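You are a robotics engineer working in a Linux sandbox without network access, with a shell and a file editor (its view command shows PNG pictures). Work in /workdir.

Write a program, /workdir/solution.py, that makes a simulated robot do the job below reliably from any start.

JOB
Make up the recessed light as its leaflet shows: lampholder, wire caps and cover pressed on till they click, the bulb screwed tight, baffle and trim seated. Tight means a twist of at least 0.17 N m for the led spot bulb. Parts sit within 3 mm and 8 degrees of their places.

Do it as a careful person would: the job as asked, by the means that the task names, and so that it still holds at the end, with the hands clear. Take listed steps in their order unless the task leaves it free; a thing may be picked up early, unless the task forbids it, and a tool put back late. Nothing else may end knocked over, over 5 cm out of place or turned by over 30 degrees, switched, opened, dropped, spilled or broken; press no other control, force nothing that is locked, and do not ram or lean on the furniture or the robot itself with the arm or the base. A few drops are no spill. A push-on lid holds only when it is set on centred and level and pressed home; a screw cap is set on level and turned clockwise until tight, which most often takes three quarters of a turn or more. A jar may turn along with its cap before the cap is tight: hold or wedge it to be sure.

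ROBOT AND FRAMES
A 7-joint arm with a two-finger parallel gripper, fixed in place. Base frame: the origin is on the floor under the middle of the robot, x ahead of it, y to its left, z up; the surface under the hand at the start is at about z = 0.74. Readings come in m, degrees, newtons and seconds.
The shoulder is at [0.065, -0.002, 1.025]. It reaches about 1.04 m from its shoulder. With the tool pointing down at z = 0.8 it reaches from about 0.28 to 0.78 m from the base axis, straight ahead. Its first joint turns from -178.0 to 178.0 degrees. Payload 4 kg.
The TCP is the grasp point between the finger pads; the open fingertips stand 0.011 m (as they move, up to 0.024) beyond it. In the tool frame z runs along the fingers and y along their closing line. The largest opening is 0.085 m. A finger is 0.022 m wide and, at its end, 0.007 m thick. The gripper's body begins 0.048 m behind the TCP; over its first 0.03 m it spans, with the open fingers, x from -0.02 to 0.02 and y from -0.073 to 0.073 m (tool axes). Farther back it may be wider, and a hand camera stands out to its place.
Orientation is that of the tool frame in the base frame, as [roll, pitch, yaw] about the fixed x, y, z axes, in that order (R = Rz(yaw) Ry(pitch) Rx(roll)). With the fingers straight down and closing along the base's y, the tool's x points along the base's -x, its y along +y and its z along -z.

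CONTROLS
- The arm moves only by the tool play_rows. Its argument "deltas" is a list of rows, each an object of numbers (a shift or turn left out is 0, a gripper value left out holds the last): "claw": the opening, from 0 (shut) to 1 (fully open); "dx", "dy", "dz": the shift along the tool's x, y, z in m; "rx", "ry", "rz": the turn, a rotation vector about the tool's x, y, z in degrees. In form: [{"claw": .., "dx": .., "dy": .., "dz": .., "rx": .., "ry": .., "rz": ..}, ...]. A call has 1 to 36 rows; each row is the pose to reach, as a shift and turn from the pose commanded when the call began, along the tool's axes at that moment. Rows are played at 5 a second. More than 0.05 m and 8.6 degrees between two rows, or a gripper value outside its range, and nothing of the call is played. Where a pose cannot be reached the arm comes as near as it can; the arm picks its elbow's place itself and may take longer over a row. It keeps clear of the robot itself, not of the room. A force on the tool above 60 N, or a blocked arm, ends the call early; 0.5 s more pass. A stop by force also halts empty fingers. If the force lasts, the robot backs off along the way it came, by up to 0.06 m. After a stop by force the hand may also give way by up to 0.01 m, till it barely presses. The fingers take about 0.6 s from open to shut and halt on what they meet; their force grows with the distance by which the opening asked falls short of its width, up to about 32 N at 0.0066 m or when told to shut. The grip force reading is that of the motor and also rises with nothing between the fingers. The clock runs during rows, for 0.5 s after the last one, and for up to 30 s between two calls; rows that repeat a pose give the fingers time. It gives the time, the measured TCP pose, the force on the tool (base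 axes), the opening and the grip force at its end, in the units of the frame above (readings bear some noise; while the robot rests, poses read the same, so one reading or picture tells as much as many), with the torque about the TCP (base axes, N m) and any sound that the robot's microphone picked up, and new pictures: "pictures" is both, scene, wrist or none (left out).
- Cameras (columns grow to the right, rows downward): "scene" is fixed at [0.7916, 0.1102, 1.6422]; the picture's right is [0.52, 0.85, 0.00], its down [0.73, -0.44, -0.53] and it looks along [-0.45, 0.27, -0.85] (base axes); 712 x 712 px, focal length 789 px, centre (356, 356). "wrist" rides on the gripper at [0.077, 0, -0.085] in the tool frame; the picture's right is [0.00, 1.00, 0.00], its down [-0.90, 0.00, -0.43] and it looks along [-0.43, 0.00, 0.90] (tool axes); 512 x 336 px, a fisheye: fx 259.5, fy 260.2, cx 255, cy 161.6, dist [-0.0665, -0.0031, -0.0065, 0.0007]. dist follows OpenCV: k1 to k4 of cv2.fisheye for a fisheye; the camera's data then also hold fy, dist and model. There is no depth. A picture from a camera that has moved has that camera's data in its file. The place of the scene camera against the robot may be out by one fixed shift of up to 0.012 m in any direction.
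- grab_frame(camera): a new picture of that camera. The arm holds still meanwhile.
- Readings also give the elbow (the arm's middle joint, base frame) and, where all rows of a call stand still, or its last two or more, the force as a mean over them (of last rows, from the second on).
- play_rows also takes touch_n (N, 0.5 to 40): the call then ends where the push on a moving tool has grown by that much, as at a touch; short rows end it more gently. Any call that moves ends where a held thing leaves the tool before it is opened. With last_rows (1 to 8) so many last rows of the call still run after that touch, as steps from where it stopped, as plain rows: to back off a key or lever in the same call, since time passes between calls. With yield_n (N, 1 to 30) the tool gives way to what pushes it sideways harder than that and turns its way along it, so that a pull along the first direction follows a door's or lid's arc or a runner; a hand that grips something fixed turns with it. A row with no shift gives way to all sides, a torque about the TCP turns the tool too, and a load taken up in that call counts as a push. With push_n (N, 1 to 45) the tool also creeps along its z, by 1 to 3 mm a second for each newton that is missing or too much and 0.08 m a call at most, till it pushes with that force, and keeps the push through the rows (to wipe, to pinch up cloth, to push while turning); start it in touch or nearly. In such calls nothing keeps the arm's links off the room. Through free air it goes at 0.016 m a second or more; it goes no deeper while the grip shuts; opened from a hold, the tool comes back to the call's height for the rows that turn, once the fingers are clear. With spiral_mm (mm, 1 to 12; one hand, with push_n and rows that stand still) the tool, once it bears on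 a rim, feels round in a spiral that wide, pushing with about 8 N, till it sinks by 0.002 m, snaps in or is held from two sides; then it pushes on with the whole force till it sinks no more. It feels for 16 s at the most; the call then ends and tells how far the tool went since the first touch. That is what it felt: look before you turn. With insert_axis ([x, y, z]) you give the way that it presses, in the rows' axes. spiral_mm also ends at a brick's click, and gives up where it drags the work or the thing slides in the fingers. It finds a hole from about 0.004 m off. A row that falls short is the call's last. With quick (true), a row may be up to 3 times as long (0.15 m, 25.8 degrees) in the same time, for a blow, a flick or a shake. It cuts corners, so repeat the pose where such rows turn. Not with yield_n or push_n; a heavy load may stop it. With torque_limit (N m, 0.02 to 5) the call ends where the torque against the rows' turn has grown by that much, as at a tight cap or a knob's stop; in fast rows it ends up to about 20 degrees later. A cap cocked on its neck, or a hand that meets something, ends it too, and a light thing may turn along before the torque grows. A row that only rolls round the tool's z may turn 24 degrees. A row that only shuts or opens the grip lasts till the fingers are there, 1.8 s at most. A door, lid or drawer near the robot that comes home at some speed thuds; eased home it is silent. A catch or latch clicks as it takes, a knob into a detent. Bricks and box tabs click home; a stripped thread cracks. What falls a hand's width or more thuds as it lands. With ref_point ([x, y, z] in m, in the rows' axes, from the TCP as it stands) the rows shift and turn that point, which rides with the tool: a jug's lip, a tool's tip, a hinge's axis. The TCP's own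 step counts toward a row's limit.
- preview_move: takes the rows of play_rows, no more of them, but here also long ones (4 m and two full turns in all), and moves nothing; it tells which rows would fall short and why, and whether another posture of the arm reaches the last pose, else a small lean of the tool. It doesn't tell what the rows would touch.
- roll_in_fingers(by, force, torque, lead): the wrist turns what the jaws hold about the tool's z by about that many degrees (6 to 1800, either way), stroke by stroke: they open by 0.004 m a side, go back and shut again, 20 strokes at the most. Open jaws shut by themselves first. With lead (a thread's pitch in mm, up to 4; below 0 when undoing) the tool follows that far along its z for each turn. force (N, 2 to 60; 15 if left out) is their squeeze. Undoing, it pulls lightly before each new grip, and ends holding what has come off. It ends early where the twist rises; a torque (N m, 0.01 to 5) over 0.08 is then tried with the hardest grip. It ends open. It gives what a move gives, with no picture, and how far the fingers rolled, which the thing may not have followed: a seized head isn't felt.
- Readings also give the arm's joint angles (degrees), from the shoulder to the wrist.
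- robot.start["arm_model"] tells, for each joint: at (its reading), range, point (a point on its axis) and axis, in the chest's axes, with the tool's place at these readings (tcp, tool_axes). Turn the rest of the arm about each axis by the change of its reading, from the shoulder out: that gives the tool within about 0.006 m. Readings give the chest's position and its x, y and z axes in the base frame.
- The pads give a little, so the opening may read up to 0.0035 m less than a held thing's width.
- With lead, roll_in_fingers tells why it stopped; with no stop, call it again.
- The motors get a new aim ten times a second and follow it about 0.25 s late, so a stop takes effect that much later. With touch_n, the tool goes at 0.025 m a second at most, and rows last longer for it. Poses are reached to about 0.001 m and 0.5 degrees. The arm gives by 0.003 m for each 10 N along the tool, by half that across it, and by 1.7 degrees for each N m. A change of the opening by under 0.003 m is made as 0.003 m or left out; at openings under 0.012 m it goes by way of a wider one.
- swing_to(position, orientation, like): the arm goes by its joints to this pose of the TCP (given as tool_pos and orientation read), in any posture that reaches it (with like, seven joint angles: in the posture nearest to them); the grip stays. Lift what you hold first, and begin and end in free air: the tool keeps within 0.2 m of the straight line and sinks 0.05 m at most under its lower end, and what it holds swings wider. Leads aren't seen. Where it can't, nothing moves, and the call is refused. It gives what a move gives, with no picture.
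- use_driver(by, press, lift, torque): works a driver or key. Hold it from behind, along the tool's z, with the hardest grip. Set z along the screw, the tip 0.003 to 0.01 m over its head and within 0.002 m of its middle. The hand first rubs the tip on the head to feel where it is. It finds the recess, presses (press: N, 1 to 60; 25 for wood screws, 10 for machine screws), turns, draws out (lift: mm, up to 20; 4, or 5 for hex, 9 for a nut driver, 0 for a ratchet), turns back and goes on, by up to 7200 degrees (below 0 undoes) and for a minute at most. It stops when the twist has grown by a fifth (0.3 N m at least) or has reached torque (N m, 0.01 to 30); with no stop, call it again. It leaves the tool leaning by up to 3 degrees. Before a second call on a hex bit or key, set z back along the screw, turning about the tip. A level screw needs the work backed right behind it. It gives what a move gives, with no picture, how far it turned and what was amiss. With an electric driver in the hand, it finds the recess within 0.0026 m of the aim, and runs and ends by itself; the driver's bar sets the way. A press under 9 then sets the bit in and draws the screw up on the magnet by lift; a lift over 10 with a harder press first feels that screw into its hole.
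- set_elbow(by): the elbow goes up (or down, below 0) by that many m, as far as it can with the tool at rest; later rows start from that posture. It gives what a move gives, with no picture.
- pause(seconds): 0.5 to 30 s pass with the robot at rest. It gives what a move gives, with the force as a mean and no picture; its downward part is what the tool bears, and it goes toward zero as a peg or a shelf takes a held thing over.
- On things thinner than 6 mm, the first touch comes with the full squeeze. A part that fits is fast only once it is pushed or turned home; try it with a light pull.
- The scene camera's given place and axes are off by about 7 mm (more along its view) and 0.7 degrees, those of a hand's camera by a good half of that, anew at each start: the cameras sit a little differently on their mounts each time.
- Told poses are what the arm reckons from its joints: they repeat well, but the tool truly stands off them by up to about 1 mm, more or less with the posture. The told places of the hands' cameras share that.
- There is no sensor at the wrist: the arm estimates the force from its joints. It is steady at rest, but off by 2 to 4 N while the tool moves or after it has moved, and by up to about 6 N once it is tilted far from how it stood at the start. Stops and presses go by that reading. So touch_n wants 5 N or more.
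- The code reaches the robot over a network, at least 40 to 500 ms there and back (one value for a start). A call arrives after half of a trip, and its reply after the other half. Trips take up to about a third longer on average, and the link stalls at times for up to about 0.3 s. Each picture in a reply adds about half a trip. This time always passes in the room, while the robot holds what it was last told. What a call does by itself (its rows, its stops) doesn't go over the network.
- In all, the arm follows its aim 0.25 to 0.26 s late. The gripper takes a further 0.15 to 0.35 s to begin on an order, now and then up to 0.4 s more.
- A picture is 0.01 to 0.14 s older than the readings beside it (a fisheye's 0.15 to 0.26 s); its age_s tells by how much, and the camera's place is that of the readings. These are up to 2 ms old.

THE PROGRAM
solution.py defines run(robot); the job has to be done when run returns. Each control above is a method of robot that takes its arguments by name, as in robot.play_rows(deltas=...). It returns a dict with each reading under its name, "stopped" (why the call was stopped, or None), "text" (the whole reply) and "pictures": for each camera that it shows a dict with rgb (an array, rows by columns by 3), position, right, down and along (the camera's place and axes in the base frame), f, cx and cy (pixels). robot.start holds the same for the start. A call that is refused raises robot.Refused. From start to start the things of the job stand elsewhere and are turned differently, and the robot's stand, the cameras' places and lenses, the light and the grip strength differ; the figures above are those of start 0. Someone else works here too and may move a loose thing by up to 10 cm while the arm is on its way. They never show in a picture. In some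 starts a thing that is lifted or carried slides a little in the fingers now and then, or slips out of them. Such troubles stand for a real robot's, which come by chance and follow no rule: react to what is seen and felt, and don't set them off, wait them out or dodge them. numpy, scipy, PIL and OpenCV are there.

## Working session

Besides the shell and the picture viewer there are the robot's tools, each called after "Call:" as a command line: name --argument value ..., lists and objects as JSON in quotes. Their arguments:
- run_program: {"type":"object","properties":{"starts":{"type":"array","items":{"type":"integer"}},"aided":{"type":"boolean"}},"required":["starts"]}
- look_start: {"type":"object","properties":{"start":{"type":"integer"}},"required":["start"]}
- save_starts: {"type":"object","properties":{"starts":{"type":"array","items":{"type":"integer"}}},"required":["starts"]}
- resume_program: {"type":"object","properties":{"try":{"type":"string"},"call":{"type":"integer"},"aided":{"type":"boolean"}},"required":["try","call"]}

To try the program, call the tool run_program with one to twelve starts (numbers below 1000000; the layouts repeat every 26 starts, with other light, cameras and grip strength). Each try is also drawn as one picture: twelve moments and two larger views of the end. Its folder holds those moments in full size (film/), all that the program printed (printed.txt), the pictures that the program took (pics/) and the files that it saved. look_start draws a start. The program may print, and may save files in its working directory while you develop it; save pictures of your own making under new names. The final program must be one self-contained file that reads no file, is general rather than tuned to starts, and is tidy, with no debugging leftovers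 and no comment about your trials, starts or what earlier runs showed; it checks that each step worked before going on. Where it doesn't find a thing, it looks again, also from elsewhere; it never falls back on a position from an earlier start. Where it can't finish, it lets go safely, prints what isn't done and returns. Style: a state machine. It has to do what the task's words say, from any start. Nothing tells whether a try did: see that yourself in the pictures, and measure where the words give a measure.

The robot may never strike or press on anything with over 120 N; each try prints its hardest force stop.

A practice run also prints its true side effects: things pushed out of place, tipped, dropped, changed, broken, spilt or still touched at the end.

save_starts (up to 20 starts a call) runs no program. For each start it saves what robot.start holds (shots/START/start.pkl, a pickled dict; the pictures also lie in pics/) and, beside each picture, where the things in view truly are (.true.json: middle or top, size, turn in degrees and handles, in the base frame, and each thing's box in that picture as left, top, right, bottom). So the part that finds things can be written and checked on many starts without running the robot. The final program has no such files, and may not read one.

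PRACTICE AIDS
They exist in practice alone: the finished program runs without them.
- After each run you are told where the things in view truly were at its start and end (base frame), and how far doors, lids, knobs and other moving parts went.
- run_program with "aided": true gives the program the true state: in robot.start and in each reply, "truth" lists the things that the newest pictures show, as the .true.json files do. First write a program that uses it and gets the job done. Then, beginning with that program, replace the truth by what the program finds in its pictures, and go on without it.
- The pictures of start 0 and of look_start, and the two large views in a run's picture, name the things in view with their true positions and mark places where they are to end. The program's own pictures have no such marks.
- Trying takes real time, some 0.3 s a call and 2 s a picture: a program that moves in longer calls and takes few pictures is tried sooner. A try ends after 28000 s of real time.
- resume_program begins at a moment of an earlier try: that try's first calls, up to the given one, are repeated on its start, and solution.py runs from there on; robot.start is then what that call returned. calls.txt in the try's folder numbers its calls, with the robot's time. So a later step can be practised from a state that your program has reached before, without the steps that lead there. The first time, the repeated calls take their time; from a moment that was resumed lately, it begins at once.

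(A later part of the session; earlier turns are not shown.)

```bash
cd /workdir; cat dev/p2_view.py
```

```text
# ---------------------------------------------------------------- the hand

CAMERA_AT = np.array([0.077, 0.0, -0.085])
CAMERA_LEAN = 25.5
FULL_OPEN = 0.085


def fingertip(width):
    """How far the fingertips stand beyond the TCP at an opening."""
    return float(np.interp(width, [0.0, 0.02, 0.038, 0.05, 0.06, 0.07, 0.085],
                           [0.024, 0.0245, 0.0238, 0.0225, 0.0205, 0.0175, 0.011]))


def hand_boxes(width):
    """The gripper as boxes in the tool frame: (low corner, high corner) each."""
    half, tip = width / 2, fingertip(width)
    outer = np.interp(width, [0.0, 0.05, 0.085], [0.063, 0.069, 0.075])
    middle = (half + 0.027 + outer) / 2
    finger = [((-0.011, half, tip - 0.038), (0.011, half + 0.007, tip)),
              ((-0.008, half + 0.007, tip - 0.042), (0.008, half + 0.013, tip - 0.007)),
              ((-0.016, half, tip - 0.055), (0.016, half + 0.027, tip - 0.040)),
              ((-0.020, max(half - 0.015, 0), tip - 0.072), (0.020, middle + 0.004, tip - 0.055)),
              ((-0.020, 0.0, -0.098), (0.020, outer, tip - 0.072))]
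    mirrored = [((lo[0], -hi[1], lo[2]), (hi[0], -lo[1], hi[2])) for lo, hi in finger]
    body = [((-0.038, -0.038, -0.27), (0.038, 0.038, -0.103)),
            ((-0.057, -0.018, -0.125), (-0.03, 0.018, -0.083)),
            ((0.064, -0.014, -0.122), (0.099, 0.014, -0.088)),
            ((0.03, -0.047, -0.172), (0.082, 0.047, -0.14))]
    return np.array(finger + mirrored + body)


# ---------------------------------------------------------------- pictures

class View:
    """One picture of the hand camera. `mount` is the turn and shift that corrects its told pose."""

    def __init__(self, picture, tool, width, mount):
        self.rgb = picture["rgb"].astype(np.float32)
        u, _, vt = np.linalg.svd(np.column_stack([picture[k] for k in ("right", "down", "along")]))
        self.told = Pose(np.array(picture["position"]), u @ vt)
        self.focal = np.array([picture["f"], picture["fy"]])
        self.centre = np.array([picture["cx"], picture["cy"]])
        self.dist = np.array(picture["dist"])
        self.tool, self.width = tool, width
        self.remount(mount)
        self.table = self.table_colour()
        red, green, blue = cv2.split(self.rgb / self.table)
        self.channels = {"red": red, "blue": blue, "light": (red + green + blue) / 3, "warm": red - blue,
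                         "orange": red - (green + blue) / 2, "yellow": green - blue}

    def remount(self, mount):
        self.eye = self.told @ Pose(mount[3:], turn(mount[:3]))

    def table_colour(self):
        """The bare wood's colour in this picture, which all colours are compared with."""
        pixels = np.mgrid[4:self.rgb.shape[1]:6, 4:self.rgb.shape[0]:6].reshape(2, -1).T
        colours = self.rgb[pixels[:, 1], pixels[:, 0]] + 1
        red, green, blue = colours.T
        wood = (red > 1.08 * blue) & (red < 2.1 * blue) & (red < 1.45 * green) & (red > 80)
        if wood.sum() < 50:
            return np.array([190, 160, 130], np.float32)
        wood &= green >= np.percentile(green[wood], 40)
        return np.median(colours[wood], axis=0)

    def bend(self, theta):
        return theta * np.polyval([*self.dist[::-1], 1.0], theta ** 2)

    def project(self, points):
        c = (points - self.eye.p) @ self.eye.R
        r = np.maximum(np.hypot(c[..., 0], c[..., 1]), 1e-9)
        theta = np.minimum(np.arctan2(r, c[..., 2]), 1.3)
        return c[..., :2] * (self.bend(theta) / r)[..., None] * self.focal + self.centre

    def sample(self, channel, pixels):
        pixels = pixels.astype(np.float32)
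        flat = pixels.reshape(-1, pixels.shape[-2], 2)
        values = cv2.remap(self.channels[channel], flat, None, cv2.INTER_LINEAR, borderMode=cv2.BORDER_REPLICATE)
        return values.reshape(pixels.shape[:-1])

    def read(self, channel, points):
        return self.sample(channel, self.project(points))

    def shows(self, points, slack=0.003):
        """Which points lie in the picture with no part of the gripper in front of them."""
        pixels = self.project(points)
        height, width = self.rgb.shape[:2]
        seen = ((pixels[..., 1] > 3) & (pixels[..., 1] < height - 12)
                & (np.linalg.norm(pixels - self.centre, axis=-1) < width / 2 - 10))
        into_tool = self.tool.inverse()
        eye = into_tool(self.eye.p).astype(np.float32)
        ray = (into_tool(points[seen]) - eye + 1e-9).astype(np.float32)
        free = np.ones(len(ray), bool)
        for low, high in hand_boxes(self.width)[:10].astype(np.float32):
            a, b = (low - slack - eye) / ray, (high + slack - eye) / ray
            enter, leave = np.minimum(a, b).max(1), np.maximum(a, b).min(1)
            free &= (enter > leave) | (enter > 1)
        seen[seen] = free
        return seen


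def viewpoint(target, distance, yaw, pitch=0.0, aim=12.0):
    """The tool pose that shows a target at a distance, `aim` degrees above the picture's middle."""
    R = tool_down(yaw, pitch)
    a = np.radians(CAMERA_LEAN - aim)
    return Pose(target - R @ (CAMERA_AT + distance * np.array([-np.sin(a), 0, np.cos(a)])), R)


# ---------------------------------------------------------------- shapes and their fit to pictures

def circle(radius, z, n=48):
    return radius * heading(np.arange(n) * 360 / n) + z * UP


def lathe(*profile):
    return np.vstack([circle(radius, z) for radius, z in profile])


def rectangle(hx, hy, z, x=0.0):
    return np.array([[x - hx, -hy, z], [x + hx, -hy, z], [x + hx, hy, z], [x - hx, hy, z]])


def block(hx, hy, height):
    return np.vstack([rectangle(hx, hy, 0), rectangle(hx, hy, height)])


# The outline of the convex hull of `points`. `inside` is +1 where the channel is higher inside it, 0 if either.
# An edge with `facing` is flat and shows from that side of the shape (+1: its top) only.
Edge = namedtuple("Edge", "points channel inside facing samples", defaults=(0, 48))


class Shape:
    """A thing's edges, with the origin in the middle of the end that goes down.

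    `rings` is what a round thing puts in the way when upright: (radius, top, wall or 0) each."""

    def __init__(self, name, height, edges, hull=None, rings=(), count=1):
        self.name, self.height, self.edges, self.rings, self.count = name, height, edges, rings, count
        self.hull = edges[0].points if hull is None else hull
        self.middle = UP * height / 2
        self.radius = np.linalg.norm(self.hull[:, :2], axis=1).max()


def outline(edge, eye):
    """Evenly spread points of an edge as seen from the eye, and a step along the edge at each."""
    ray = edge.points - eye
    along = unit(ray.mean(0))
    if edge.facing and along[2] * edge.facing > -0.15:
        return None
    across = unit(np.cross(along, np.eye(3)[np.argmin(np.abs(along))]))
    flat = ray @ np.column_stack([across, np.cross(along, across)]) / np.maximum(ray @ along, 1e-3)[:, None]
    order = cv2.convexHull(flat.astype(np.float32), returnPoints=False)[:, 0]
    order = np.r_[order, order[0]]
    length = np.r_[0, np.cumsum(np.linalg.norm(np.diff(flat[order], axis=0), axis=1))]
    at = (np.arange(edge.samples) + 0.5) / edge.samples * length[-1]
    points, ahead = (np.column_stack([np.interp(s, length, c) for c in edge.points[order].T])
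                     for s in (at, at + length[-1] * 1e-3))
    return points, ahead - points


Match = namedtuple("Match", "view points pixels normals found")


def match_edges(shape, pose, view, reach, slack):
    """For each visible point on the shape's edges, the best picture edge within `reach` pixels."""
    parts = []
    steps = np.arange(-reach - 2, reach + 2.01, 0.5)
    for edge in shape.edges:
        seen = outline(edge, pose.inverse()(view.eye.p))
        if seen is None:
            continue
        points, step = seen
        pixels = view.project(pose(points))
        tangent = unit(view.project(pose(points + step)) - pixels)
        normals = tangent[:, ::-1] * (1, -1)
        normals *= np.sign((normals * (pixels - pixels.mean(0))).sum(1))[:, None]
        grid = pixels[:, None] + steps[:, None] * normals[:, None]
        profile = np.mean([view.sample(edge.channel, grid + k * tangent[:, None]) for k in (-1, 0, 1)], axis=0)
        light = view.sample("light", grid).mean(1, keepdims=True)
        slope = -2 * gaussian_filter1d(profile, 1.4, axis=1, order=1) / (light + 0.15)
        slope = slope * edge.inside if edge.inside else np.abs(slope)
        best = 4 + np.argmax((slope * (1 - 0.4 * (steps / reach) ** 2))[:, 4:-4], axis=1)
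        rows = np.arange(len(best))
        for _ in range(2):
            best += np.argmax([slope[rows, best + k] for k in (-1, 0, 1)], axis=0) - 1
        before, peak, after = (slope[rows, best + k] for k in (-1, 0, 1))
        offset = steps[best] + 0.25 * np.clip((before - after) / np.minimum(before - 2 * peak + after, -1e-9), -1, 1)
        found = (peak > 0.025) & (peak >= before) & (peak >= after)
        keep = view.shows(pose(points), slack)
        parts.append([a[keep] for a in (points, pixels + offset[:, None] * normals, normals, found)])
    return Match(view, *(np.concatenate(column) for column in zip(*parts))) if parts else None


def misses(matches, pose):
    """How many pixels each matched picture edge lies off the shape's edge."""
    return np.concatenate([((m.view.project(pose(m.points)) - m.pixels) * m.normals).sum(1) for m in matches])


def solve(residuals, x, weights, scale):
    """A few robust Gauss-Newton steps, with a pull of the unknowns (in units of their spread) to zero."""
    for _ in range(2):
        r = residuals(x)
        J = np.column_stack([(residuals(x + 1e-3 * e) - r) / 1e-3 for e in np.eye(len(x))])
        for _ in range(3):
            w = weights / (1 + (r / scale) ** 2)
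            dx = -np.linalg.solve(J.T @ (J * w[:, None]) + np.eye(len(x)), J.T @ (w * r) + x)
            x, r = x + dx, r + J @ dx
    return x


ON_TABLE = (0.05, 0.05, 0, 0, 0, 60)
Fit = namedtuple("Fit", "pose quality")


def fit(shape, guess, views, spread=ON_TABLE, frame=None, reaches=(6, 3, 2), slack=0.003):
    """Moves a shape onto its edges in the views. `spread`: how far it may shift and turn in `frame`.

    The quality is the share of its visible edge that the pictures bear out."""
    spread = np.array(spread, float)
    pivot, axes = level(guess(shape.middle)) if frame is None else frame
    if shape.rings:
        spread[3:] *= np.abs(guess.axis @ axes) < 0.9
    free = spread > 0

    def moved(x):
        change = np.zeros(6)
        change[free] = x * spread[free]
        return guess.turned(turn(axes @ change[3:]), pivot).shifted(axes @ change[:3])

    x = np.zeros(free.sum())
    for reach in reaches:
        matches = [m for m in (match_edges(shape, moved(x), view, reach, slack) for view in views) if m]
        found = np.concatenate([m.found for m in matches] + [np.zeros(0, bool)])
        if found.sum() < 10:
            return Fit(guess, 0.0)
        x = solve(lambda x: misses(matches, moved(x)), x, found * 1.0, max(0.6, reach / 4))
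    tolerance = 0.8 + 0.1 / np.linalg.norm(views[0].eye.p - pivot)
    borne_out = found & (np.abs(misses(matches, moved(x))) < tolerance)
    return Fit(moved(x), borne_out.sum() / max(len(found), 0.5 * sum(e.samples for e in shape.edges)))


def fit_with_mount(shape, guess, views):
    """Fits a fixed, level shape to several views together with the camera's place on the hand."""
    spread = np.array([0.6, 0.6, 0.6, 0.005, 0.005, 0.005, 0.05, 0.05, 20])

    def moved(x):
        change = x * spread
        for view in views:
            view.remount(change[:6])
        return guess.turned(turn(UP * change[8]), guess.p).shifted([change[6], change[7], 0])

    x = np.zeros(9)
    for reach in (16, 12, 8, 5, 3, 2, 2):
        matches = [m for m in (match_edges(shape, moved(x), view, reach, 0.003) for view in views) if m]
        found = np.concatenate([m.found for m in matches])
        x = solve(lambda x: misses(matches, moved(x)), x, found * 0.5, max(0.6, reach / 4))
    quality = np.mean(found & (np.abs(misses(matches, moved(x))) < 1.0))
    return Fit(moved(x), quality), (x * spread)[:6]


# ---------------------------------------------------------------- the things of the job (m)

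# The housing's frame: on the table under the can's middle, x toward the splice box.
PLATE_TOP, CAN_FLOOR, SEAT_TOP, CAN_TOP, CAN_BORE = 0.019, 0.022, 0.0305, 0.090, 0.063
BOX_AT, BOX_TOP, BOX_HX, BOX_HY = 0.1185, 0.063, 0.025, 0.053
WIRE_PITCH, WIRE_TIP = 0.033, 0.051

HOUSING = Shape("housing", 0.0, [Edge(circle(CAN_BORE, CAN_TOP, 120), "light", -1, 1, 96),
                                 Edge(rectangle(BOX_HX, BOX_HY, BOX_TOP, BOX_AT), "light", -1, 1, 80),
                                 Edge(circle(0.0236, SEAT_TOP), "light", 1, 1, 32)])
STAND = Shape("stand", 0.020, [Edge(block(0.028, 0.028, 0.020), "yellow", 1),
                               Edge(circle(0.0138, 0.020), "red", -1, 1)])
HOLDER = Shape("lampholder", 0.038, [Edge(lathe((0.019, 0), (0.019, 0.038)), "blue", 1),
                                     Edge(circle(0.0134, 0.038), "blue", -1, 1)], rings=[(0.019, 0.038, 0)])
BULB_RISE = 16
BULB_BASE = lathe((0.011, 0), (0.013, 0.002), (0.013, 0.023))
BULB_BODY = lathe((0.013, 0.023), (0.0253, 0.047), (0.0253, 0.064), (0.024, 0.066))
BULB = Shape("bulb", 0.066, [Edge(BULB_BODY, "blue", 1, 0, 64), Edge(circle(0.021, 0.066), "yellow", 1, 1, 32)],
             np.vstack([BULB_BASE, BULB_BODY]), rings=[(0.0253, 0.066, 0)])
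CAP = Shape("wire cap", 0.019, [Edge(lathe((0.0064, 0), (0.007, 0.0008), (0.007, 0.0175), (0.006, 0.019)), "orange", 1)],
            rings=[(0.007, 0.019, 0)], count=3)
COVER = Shape("cover", 0.011, [Edge(block(0.058, 0.030, 0.011), "red", -1, 0, 64),
                               Edge(rectangle(0.0083, 0.0185, 0.011), "yellow", 1, 1, 32)])
BAFFLE = Shape("baffle", 0.037, [Edge(lathe((0.035, 0), (0.067, 0.0215), (0.067, 0.0235), (0.063, 0.037)), "red", -1, 0, 72),
                                 Edge(circle(0.0333, 0.001), "red", 1, 1)],
               rings=[(0.067, 0.024, 0.008), (0.063, 0.037, 0.004), (0.06, 0.014, 0.027)])
TRIM = Shape("trim", 0.018, [Edge(lathe((0.0753, 0.0075), (0.0753, 0.0175)), "blue", 1, 0, 72),
                             Edge(circle(0.0524, 0.018), "blue", -1, 1, 56)],
             lathe((0.058, 0), (0.075, 0.0075), (0.075, 0.018)), rings=[(0.075, 0.018, 0.0225)])
# The leaflet's frame: on the table under the middle of its front edge, y toward its back.
LEAFLET_SLOPE = 0.5
LEAFLET = Shape("leaflet", 0.265, [], np.array([[x, z * LEAFLET_SLOPE, z] for x in (-0.21, 0.21) for z in (0, 0.265)]))
```

```bash
cd /workdir; cat dev/p2b_find.py
```

```text
# ---------------------------------------------------------------- finding things in one picture

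class Plan:
    """A picture redrawn as seen from straight above, true to scale at one height over a floor."""

    STEP = 0.002

    def __init__(self, view, height, floor=TABLE):
        eye, z = view.eye.p, floor + height
        half = np.clip(1.1 * (eye[2] - z), 0.1, 0.42)
        span = np.arange(-half, half, self.STEP)
        x, y = np.meshgrid(eye[0] + span, eye[1] + span)
        self.view, self.floor, self.points = view, floor, np.stack([x, y, 0 * x + z], axis=-1)
        self.pixels = view.project(self.points)
        coarse = view.shows(self.points[::3, ::3]).astype(np.uint8)
        self.seen = cv2.resize(coarse, x.shape, interpolation=cv2.INTER_NEAREST) > 0

    def channel(self, name):
        return self.view.sample(name, self.pixels)

    def offsets(self, radius):
        span = np.arange(-int(radius / self.STEP) - 2, int(radius / self.STEP) + 3) * self.STEP
        return np.meshgrid(span, span)

    def mean(self, image, inner, outer):
        """The mean of an image over a ring round each point."""
        r = np.hypot(*self.offsets(outer))
        ring = (r >= inner) & (r <= outer)
        return cv2.filter2D((image * self.seen).astype(np.float32), -1, ring / ring.sum())

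    def round_edge(self, name, radius, inside):
        """The share of a circle round each point that is an edge, with the channel higher or lower inside."""
        image = cv2.GaussianBlur(np.log(self.channel(name) + 0.1), (0, 0), 0.8)
        gy, gx = np.gradient(image)
        weight = self.seen / (np.hypot(gx, gy) + 0.02)
        dx, dy = self.offsets(radius)
        r = np.maximum(np.hypot(dx, dy), 1e-6)
        ring = np.exp(-0.5 * ((r - radius) / self.STEP) ** 2)
        ring *= -inside / ring.sum() / r
        return sum(cv2.filter2D((g * weight).astype(np.float32), -1, ring * d) for g, d in ((gx, dx), (gy, dy)))

    def peaks(self, score, least, count, apart=0.02):
        score, found = np.where(self.seen, score, 0), []
        while len(found) < count and score.max() > least:
            point = self.points.reshape(-1, 3)[np.argmax(score)]
            found.append(at_height(point, self.floor))
            score[np.linalg.norm(self.points - point, axis=-1) < apart] = 0
        return found


def best_fit(shape, guesses, views, **options):
    """The best of several guesses: each is tried quickly, the best three fully."""
    if len(guesses) > 3:
        tried = [fit(shape, guess, views, **{**options, "reaches": (6,)}) for guess in guesses]
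        guesses = [f.pose for f in sorted(tried, key=lambda f: -f.quality)[:3]]
    return max((fit(shape, guess, views, **options) for guess in guesses), key=lambda f: f.quality)


def lying(shape, spot, yaw, rise=0.0):
    """A round part on its side at a spot, its top end toward yaw and raised by `rise` degrees."""
    R = turn(UP * yaw) @ turn([0, 90 - rise, 0])
    pose = Pose(spot - R @ shape.middle, R)
    return pose.shifted(UP * (spot[2] - pose(shape.hull)[:, 2].min()))


def reversed_ends(shape, pose):
    return pose.turned(turn(pose.R[:, 1] * 180), pose(shape.middle))


def median_of(view, channel, points):
    seen = view.shows(points, 0.0)
    return float(np.median(view.read(channel, points)[seen])) if seen.any() else np.nan


def find_housing(view):
    plan = Plan(view, CAN_TOP)
    dark = plan.channel("red") < 0.62
    score = plan.round_edge("light", CAN_BORE, -1) * plan.mean(dark, 0, 0.055) * plan.mean(dark, 0, 0.02)
    fits = []
    for centre in plan.peaks(score, 0.15, 2):
        guesses = [level(centre, yaw) for yaw in range(0, 360, 4)]
        box = rectangle(0.8 * BOX_HX, 0.9 * BOX_HY, BOX_TOP, BOX_AT)
        box = np.vstack([box, (box + box.mean(0)) / 2])
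        light = [view.read("red", g(box)).mean() + 1 - view.shows(g(box)).mean() for g in guesses]
        fits.append(best_fit(HOUSING, [guesses[k] for k in np.argsort(light)[:8]], [view]))
    return fits


def find_stand(view, floor):
    plan = Plan(view, STAND.height, floor)
    score = plan.round_edge("red", 0.0138, -1) * plan.mean(plan.channel("yellow") > 0.06, 0.016, 0.027)
    fits = [best_fit(STAND, [level(p, yaw) for yaw in range(0, 90, 15)], [view]) for p in plan.peaks(score, 0.25, 2)]
    return [f for f in fits if median_of(view, "red", f.pose(circle(0.008, STAND.height))) < 0.65]


def find_trim(view, floor):
    plan = Plan(view, TRIM.height, floor)
    score = plan.round_edge("blue", 0.075, 1) + plan.round_edge("blue", 0.0525, -1)
    fits = [fit(TRIM, level(p), [view]) for p in plan.peaks(score, 0.5, 2)]
    return [f for f in fits if median_of(view, "blue", f.pose(circle(0.064, TRIM.height))) > 1.05]


def find_baffle(view, floor):
    plan = Plan(view, 0.015, floor)
    light = plan.channel("red")
    score = plan.mean(light < 0.4, 0.04, 0.062) * plan.mean(light > 0.45, 0, 0.022)
    return [fit(BAFFLE, level(p), [view], reaches=(12, 6, 3, 2)) for p in plan.peaks(score, 0.4, 1)]


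def white_blobs(view, floor, inner, outer):
    plan = Plan(view, outer / 1.5, floor)
    white = (plan.channel("blue") > 1.12) & (plan.channel("warm") < -0.15)
    return plan.peaks(plan.mean(white, 0, inner) - plan.mean(white, outer, outer + 0.012), 0.35, 3, 0.035)


def find_holder(view, floor):
    plan = Plan(view, HOLDER.height, floor)
    score = plan.round_edge("blue", 0.019, 1) + plan.round_edge("blue", 0.0134, -1)
    fits = [fit(HOLDER, level(p), [view]) for p in plan.peaks(score, 0.5, 3)]
    fits = [f for f in fits if median_of(view, "blue", f.pose(circle(0.0165, HOLDER.height))) > 1.05]
    if not any(f.quality > 0.85 for f in fits):
        for p in white_blobs(view, floor, 0.015, 0.029):
            guesses = [lying(HOLDER, p, yaw) for yaw in range(0, 360, 30)] + [reversed_ends(HOLDER, level(p))]
            fits.append(best_fit(HOLDER, guesses, [view]))
    return fits


def find_bulb(view, floor):
    fits = []
    for p in white_blobs(view, floor, 0.02, 0.036):
        guesses = [lying(BULB, p - 0.008 * heading(yaw), yaw, BULB_RISE) for yaw in range(0, 360, 20)]
        fits.append(best_fit(BULB, guesses + [reversed_ends(BULB, level(p))], [view], reaches=(10, 6, 3, 2)))
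    return fits


def orangeness(view, middle, radius=0.003, share=50):
    """How deep an orange a circle round a place shows, in all but `share` percent of it at the most."""
    points = middle + circle(radius, 0)
    return np.percentile(view.read("orange", points) / (view.read("red", points) + 0.01), share)


def cap_coloured(view, pose):
    """Whether a place is deep orange and most of what lies round it is not."""
    middle = pose(CAP.middle)
    return orangeness(view, middle) > 0.44 and orangeness(view, middle, 0.019, 62) < 0.25


def find_caps(view, floor):
    plan = Plan(view, 0.008, floor)
    red = plan.channel("red")
    orange = (plan.channel("orange") > 0.4 * red) & (plan.channel("yellow") < 0.48 * red) & (red > 0.4)
    score = plan.mean(orange, 0, 0.007) - 2 * plan.mean(orange, 0.017, 0.026)
    fits = [best_fit(CAP, [lying(CAP, p, yaw) for yaw in (0, 45, 90, 135)] + [level(p)], [view], reaches=(4, 2, 2))
            for p in plan.peaks(score, 0.4, 6, 0.014)]
    return [f for f in fits if cap_coloured(view, f.pose)]


def cap_sense(view, pose):
    """Above 0 where the picture shows the cap's closed end at the pose's top, below 0 where at its bottom.

    A dark groove runs round the cap nearer its closed end, and the open end has a dark hole."""
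    eye = pose.inverse()(view.eye.p) - CAP.middle
    end_on, sense = unit(eye)[2], 0.0
    if abs(end_on) < 0.8:
        along = np.arange(0.002, 0.0171, 0.00025)
        side = 0.007 * heading(bearing(eye) + np.linspace(-50, 50, 30))
        light = view.read("red", pose(side[:, None] + along[:, None] * UP)).mean(0)
        dip = (np.roll(light, 8) + np.roll(light, -8)) / 2 / light - 1
        sense += dip[np.abs(along - 0.0125) < 0.0011].max() - dip[np.abs(along - 0.0065) < 0.0011].max()
    if abs(end_on) > 0.5:
        face = np.vstack([circle(r, CAP.height * (end_on > 0), 16) for r in (0.001, 0.002, 0.003, 0.004)])
        light = view.read("red", pose(face))
        spot = 1 - np.percentile(light, 5) / np.percentile(light, 80)
        sense -= np.sign(end_on) * np.clip(spot - 0.17, -0.08, 0.15)
    return sense


def holder_sense(view, pose):
    """Above 0 where the picture shows the lampholder's bore at the pose's top, below 0 where at its bottom."""
    end_on = unit(pose.inverse()(view.eye.p) - HOLDER.middle)[2]
    if abs(end_on) < 0.5:
        return 0.0
    inner, rim = (np.median(view.read("blue", pose(circle(r, HOLDER.height * (end_on > 0))))) for r in (0.0105, 0.016))
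    return np.sign(end_on) * np.clip(0.85 - inner / rim, -0.1, 0.3)


SENSES = {CAP: cap_sense, HOLDER: holder_sense}


def find_cover(view, floor):
    plan = Plan(view, COVER.height, floor)
    yellow = plan.channel("yellow")
    score = plan.mean(yellow > 0.4, 0, 0.016) * plan.mean(plan.channel("warm") < -0.03, 0.021, 0.029)
    return [best_fit(COVER, [level(p, yaw) for yaw in range(0, 180, 12)], [view]) for p in plan.peaks(score, 0.12, 2)]


FINDERS = {STAND: find_stand, HOLDER: find_holder, BULB: find_bulb, CAP: find_caps,
           COVER: find_cover, BAFFLE: find_baffle, TRIM: find_trim}


def find_leaflet(views, housing):
    """The leaflet's pose: where its lower part is grey paper and the strip round it is wood."""
    xs, zs = np.linspace(-0.195, 0.195, 9), (0.012, 0.03, 0.06)
    paper = np.array([[x, 0.008 * LEAFLET_SLOPE, 0.008] for x in xs]
                     + [[x, z * LEAFLET_SLOPE, z] for x in (-0.2, 0.2) for z in zs])
    wood = np.array([[x, -0.008, 0] for x in xs] + [[x, z * LEAFLET_SLOPE, z] for x in (-0.225, 0.225) for z in zs])
    x, y = np.meshgrid(np.arange(-0.3, 0.35, 0.01), np.arange(0.12, 0.4, 0.007))
    shifts = np.stack([x, y, 0 * x], axis=-1).reshape(-1, 1, 3)
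    best = (-np.inf, None)
    for yaw in range(-21, 22, 3):
        score = 0
        for points, sign in ((paper, -1), (wood, 1)):
            world = housing(shifts + level([0, 0, 0], yaw)(points))
            for view in views:
                pixels = view.project(world)
                warmth = view.sample("warm", pixels) / (view.sample("light", pixels) + 0.1)
                inside = (pixels[..., 1] > 0) & (pixels[..., 1] < view.centre[1] + 30)
                score = score + sign * (np.clip(warmth + 0.16, -0.1, 0.1) * inside).sum(1)
        if score.max() > best[0]:
            best = (score.max(), housing @ level(shifts[np.argmax(score), 0], yaw))
    return best[1]
```

```bash
cd /workdir; cat dev/p3_arm.py
```

```text
# ---------------------------------------------------------------- room to move

class Solid(namedtuple("Solid", "pose hx hy radius top wall", defaults=(0.0,))):
    """An upright prism with a rounded rectangle for its plan; with `wall`, only its wall of that thickness."""

    def gap(self, points):
        q = np.abs((points - self.pose.p) @ self.pose.R[:, :2]) - (self.hx, self.hy)
        side = np.linalg.norm(np.maximum(q, 0), axis=-1) + np.minimum(q.max(-1), 0) - self.radius
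        if self.wall:
            side = np.abs(side + self.wall / 2) - self.wall / 2
        above = points[..., 2] - self.top
        return np.hypot(np.maximum(side, 0), np.maximum(above, 0)) + np.minimum(np.maximum(side, above), 0)


def solids_of(shape, pose):
    """What a thing puts in the hand's way."""
    if shape is HOUSING:
        box = pose @ level([BOX_AT, 0, 0])
        return [Solid(pose @ level([0.035, 0, 0]), 0.125, 0.079, 0, TABLE + PLATE_TOP),
                Solid(pose, 0, 0, CAN_BORE + 0.003, TABLE + CAN_TOP, 0.003),
                Solid(pose, 0, 0, 0.0236, TABLE + SEAT_TOP, 0.004),
                Solid(box, BOX_HX + 0.002, BOX_HY + 0.002, 0, TABLE + BOX_TOP, 0.002)] + [
                Solid(box @ level([0, k * WIRE_PITCH, 0]), 0, 0, 0.003, TABLE + WIRE_TIP) for k in (-1, 0, 1)]
    if shape is LEAFLET:
        return [Solid(pose @ level([0, 0.1 + 0.5 * rise * LEAFLET_SLOPE, 0]), 0.22, 0.11 - 0.5 * rise * LEAFLET_SLOPE,
                      0, TABLE + rise + 0.045) for rise in np.arange(0, LEAFLET.height, 0.045)]
    if shape.rings and pose.axis[2] > 0.99:
        return [Solid(level(pose(shape.middle)), 0, 0, radius, pose.p[2] + top, wall) for radius, top, wall in shape.rings]
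    pieces = [pose(points) for points in ((BULB_BASE, BULB_BODY) if shape is BULB else (shape.hull,))]
    boxes = [cv2.minAreaRect(points[:, :2].astype(np.float32) * 1000) for points in pieces]
    return [Solid(level(at_height(centre, 0) / 1000, yaw), size[0] / 2000, size[1] / 2000, 0, points[:, 2].max())
            for points, (centre, size, yaw) in zip(pieces, boxes)]


@lru_cache(maxsize=64)
def hand_points(millimetres):
    """Points all over the gripper's surface, closest together on the fingers."""
    points = []
    for low, high in hand_boxes(millimetres / 1000):
        spacing = 0.004 if high[2] > 0 else 0.009 if high[2] > -0.08 else 0.02
        lines = [np.linspace(a, b, int(np.ceil((b - a) / spacing)) + 1) for a, b in zip(low, high)]
        grid = np.stack(np.meshgrid(*lines), axis=-1).reshape(-1, 3)
        points.append(grid[(np.isclose(grid, low) | np.isclose(grid, high)).any(1)])
    return np.vstack(points)


def hand(width):
    return hand_points(int(round(width * 1000)))


def clearance(points, poses, solids, ample=0.03):
    """For each pose, the least gap between the points that ride on it and the solids."""
    if not len(poses):
        return np.zeros(0)
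    world = (points @ np.array([pose.R.T for pose in poses]) + np.array([pose.p for pose in poses])[:, None])
    least = np.full(len(poses), ample)
    for solid in solids:
        span = np.hypot(solid.hx, solid.hy) + solid.radius + ample
        near = ((world[..., 2] < solid.top + ample) & (np.abs(world[..., 0] - solid.pose.p[0]) < span)
                & (np.abs(world[..., 1] - solid.pose.p[1]) < span))
        np.minimum.at(least, np.nonzero(near)[0], solid.gap(world[near]))
    return least


def between(a, b, count):
    """Poses on the straight way from a to b, both included."""
    twist = Rotation.from_matrix(b.R @ a.R.T).as_rotvec(degrees=True)
    return [Pose(a.p + k * (b.p - a.p), turn(k * twist) @ a.R) for k in np.linspace(0, 1, count)]


# ---------------------------------------------------------------- the arm

class Fault(Exception):
    """A step did not work out; the job goes on from a fresh look."""


CRUISE = TABLE + 0.135
NOTHING = np.zeros((0, 3))
TABLE_TOP = Solid(level([0, 0, 0]), 2.0, 2.0, 0, TABLE)


class Arm:
    """Moves the tool, keeping the hand, the arm and what it holds clear of the known solids."""

    def __init__(self, robot):
        self.robot = robot
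        self.kin = Kinematics(robot.start)
        self.mount = np.zeros(6)
        self.solids = []
        self.load = NOTHING
        self.clicks = 0
        self.note(robot.start)

    def note(self, reply):
        LOG(reply)  # DBG
        self.reply = reply
        self.clicks += "snap" in reply["text"]
        self.pose = Pose(np.array(reply["tool_pos"]),
                         Rotation.from_euler("xyz", reply["orientation"], degrees=True).as_matrix())
        self.joints = np.array(reply["joint angles"])
        self.width = reply["grip_width"]
        self.force = np.array(reply["force"])
        return reply

    def look(self):
        reply = self.robot.grab_frame(camera="wrist")
        SAVE(reply, self)  # DBG
        return View(reply["pictures"]["wrist"], self.pose, self.width, self.mount)

    def set_opening(self, width):
        return self.note(self.robot.play_rows(deltas=[{"claw": float(np.clip(width / FULL_OPEN, 0, 1))}]))

    def rows(self, goal, step):
        relative = self.pose.inverse() @ goal
        distance, angle = self.pose.apart(goal)
        change = np.r_[relative.p, Rotation.from_matrix(relative.R).as_rotvec(degrees=True)]
        count = max(1, int(np.ceil(max(distance / step, angle / 6))))
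        return [dict(zip(("dx", "dy", "dz", "rx", "ry", "rz"), (change * k / count).tolist()))
                for k in range(1, count + 1)]

    def line(self, goal, step=0.025, **options):
        """Goes straight to the goal, `step` m a row, unless something stops it."""
        for _ in range(6):
            rows = self.rows(goal, step)
            self.note(self.robot.play_rows(deltas=(rows + rows[-1:])[:36], **options))
            stopped = self.reply["stopped"]
            if stopped and "left the tool" in stopped and not len(self.load):
                continue
            if stopped or len(rows) <= 36:
                break
        return self.reply

    def go(self, goal, step=0.025):
        """A straight move through free air, which has to arrive."""
        for _ in range(3):
            if self.line(goal, step)["stopped"]:
                raise Fault("a move was stopped: " + self.reply["stopped"])
            distance, angle = self.pose.apart(goal)
            if distance < 0.004 and angle < 2:
                return
        raise Fault("a pose was out of reach")

    def lower(self, goal, step=0.002, touch=6.0):
        """Goes toward the goal until something is in the way; gives the distance that is left."""
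        for _ in range(4):
            before = self.pose.apart(goal)[0]
            stopped = self.line(goal, step, touch_n=touch)["stopped"]
            left = self.pose.apart(goal)[0]
            if stopped and "force" not in stopped:
                raise Fault("a move was stopped: " + stopped)
            if not stopped or before - left < 0.001 or left < 0.002:
                break
        return left

    def push(self, force, rows=6, **options):
        """Pushes straight down with a force."""
        return self.note(self.robot.play_rows(deltas=[{}] * rows, push_n=force,
                                              insert_axis=(-UP @ self.pose.R).tolist(), **options))

    def body(self):
        return np.vstack([hand(self.width), self.load])

    def links_clear(self, postures):
        """For each posture, whether the arm from the elbow to the wrist stays off the solids."""
        joints = self.kin.forward(postures)[2]
        points = np.concatenate([joints[:, 3:6] + k * (joints[:, 4:7] - joints[:, 3:6]) for k in (0, 0.5, 1)], axis=1)
        return np.min([solid.gap(points).min(1) for solid in self.solids + [TABLE_TOP]], axis=0) > 0.07

    def ease(self, poses):
        """For each pose, the margin in degrees with which the arm can hold it (below 0: it can't), and how."""
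        postures, margin = self.kin.postures([pose.p for pose in poses], [pose.R for pose in poses])
        radius = np.array([np.hypot(*(pose.p - self.kin.foot)[:2]) for pose in poses])
        return np.where(self.links_clear(postures) & (radius > 0.18), margin, -99.0), postures

    def can_follow(self, goal):
        """Whether the joints can follow the straight way to the goal from where they are."""
        distance, angle = self.pose.apart(goal)
        q = self.joints[None]
        for pose in between(self.pose, goal, 2 + int(max(distance / 0.04, angle / 10)))[1:]:
            q, arrived = self.kin.descend(q, pose.p[None], pose.R[None], 4, False)
            if not arrived[0] or self.kin.margin(q)[0] < 6 or not self.links_clear(q)[0]:
                return False
        return np.abs(q - self.ease([goal])[1]).max() < 25

    def way_is_clear(self, way, body):
        """Whether the way keeps 2 cm off everything, or at least comes no nearer than its ends."""
        gaps = clearance(body, way, self.solids + [TABLE_TOP])
        return gaps.min() >= min(0.02, gaps[0], gaps[-1]) - 0.0005

    def aloft(self, pose, body, extra=0.0):
        """A pose of the same attitude over everything on the table, drawn in if the reach asks for it."""
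        rise = max(0.0, CRUISE + extra - pose(body)[:, 2].min())
        inward = unit(at_height(self.kin.foot - pose.p, 0))
        options = [pose.shifted(UP * rise + inward * k) for k in (0, 0.02, -0.03, 0.04, -0.06, 0.07, 0.1, 0.15, 0.2)]
        margin = self.ease(options)[0]
        good = [clear and m for clear, m in zip(clearance(body, options, self.solids) >= 0.02, np.clip(margin, -1, 10))]
        return options[int(np.argmax(good))]

    def swing_is_clear(self, start, goal, body):
        postures = start + np.linspace(0, 1, 25)[:, None] * (goal - start)
        way = [Pose(p, R) for p, R in zip(*self.kin.forward(postures)[:2])]
        lowest = min(pose(body)[:, 2].min() for pose in way)
        return lowest > CRUISE - 0.015 and self.way_is_clear(way, body) and self.links_clear(postures).all()

    def swing_joints(self, posture, halvings=2):
        """Goes to a posture by the joints, in halves where the whole swing is refused."""
        p, R = (a[0] for a in self.kin.forward(posture[None])[:2])
        try:
            self.note(self.robot.swing_to(position=p.tolist(), like=posture.tolist(),
                                          orientation=Rotation.from_matrix(R).as_euler("xyz", degrees=True).tolist()))
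        except self.robot.Refused:
            NOTE("refused", posture)  # DBG
            return bool(halvings) and all(self.swing_joints(q, halvings - 1) for q in ((self.joints + posture) / 2, posture))
        if self.reply["stopped"]:
            raise Fault("a swing was stopped: " + self.reply["stopped"])
        return True

    def swing(self, goal):
        return self.swing_joints(self.ease([goal])[1][0])

    def rise(self, extra=0.0):
        goal = self.aloft(self.pose, self.body(), extra)
        if self.pose.apart(goal)[0] > 0.003:
            self.go(goal)

    def travel(self, goal):
        """Takes the tool to the goal: straight if that is free, else over the top of everything."""
        body = self.body()
        if self.way_is_clear(between(self.pose, goal, 16), body) and self.can_follow(goal):
            return self.go(goal)
        for extra in (0.0, 0.04, 0.08):
            start, end = self.aloft(self.pose, body, extra), self.aloft(goal, body, extra)
            if self.swing_is_clear(*self.ease([start, end])[1], body):
                self.rise(extra)
                if self.swing(end):
                    return self.go(goal)
        self.rise(0.04)
        for place in (self.pose.p, goal.p):
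            side = bearing(place - self.kin.foot)
            self.swing(Pose(self.kin.foot + 0.45 * heading(side) + UP * (TABLE + 0.33), tool_down(side)))
        if not self.swing(self.aloft(goal, body, 0.04)):
            raise Fault("the arm found no way to a pose")
        return self.go(goal)

    def pick_viewpoint(self, target, distance, yaws=range(0, 360, 20), along=-UP, past=()):
        """A pose near the present posture that shows a target, about `along` a direction and `past` solids."""
        poses = [viewpoint(target, distance, yaw, pitch, aim) for yaw in yaws
                 for pitch, aim in ((0, 14), (12, 14), (25, 14), (25, 0), (40, 14), (55, 14), (-15, 14), (-30, 14))]
        eyes = np.array([pose(CAMERA_AT) for pose in poses])
        margin, postures = self.ease(poses)
        gaps = clearance(self.body(), poses, self.solids + [TABLE_TOP])
        cost = (np.array([angle_between(target - eye, along) for eye in eyes]) + 2 * np.maximum(20 - margin, 0)
                + 0.08 * np.abs(postures - self.joints).max(1) + 1000 * ((margin < 8) | (gaps < 0.02)))
        rays = target + np.linspace(0.1, 1, 40)[:, None, None] * (eyes - target)
        for solid in past:
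            cost += 8000 * np.maximum(0.008 - solid.gap(rays).min(0), 0)
        return poses[np.argmin(cost)] if cost.min() < 1000 else None
```

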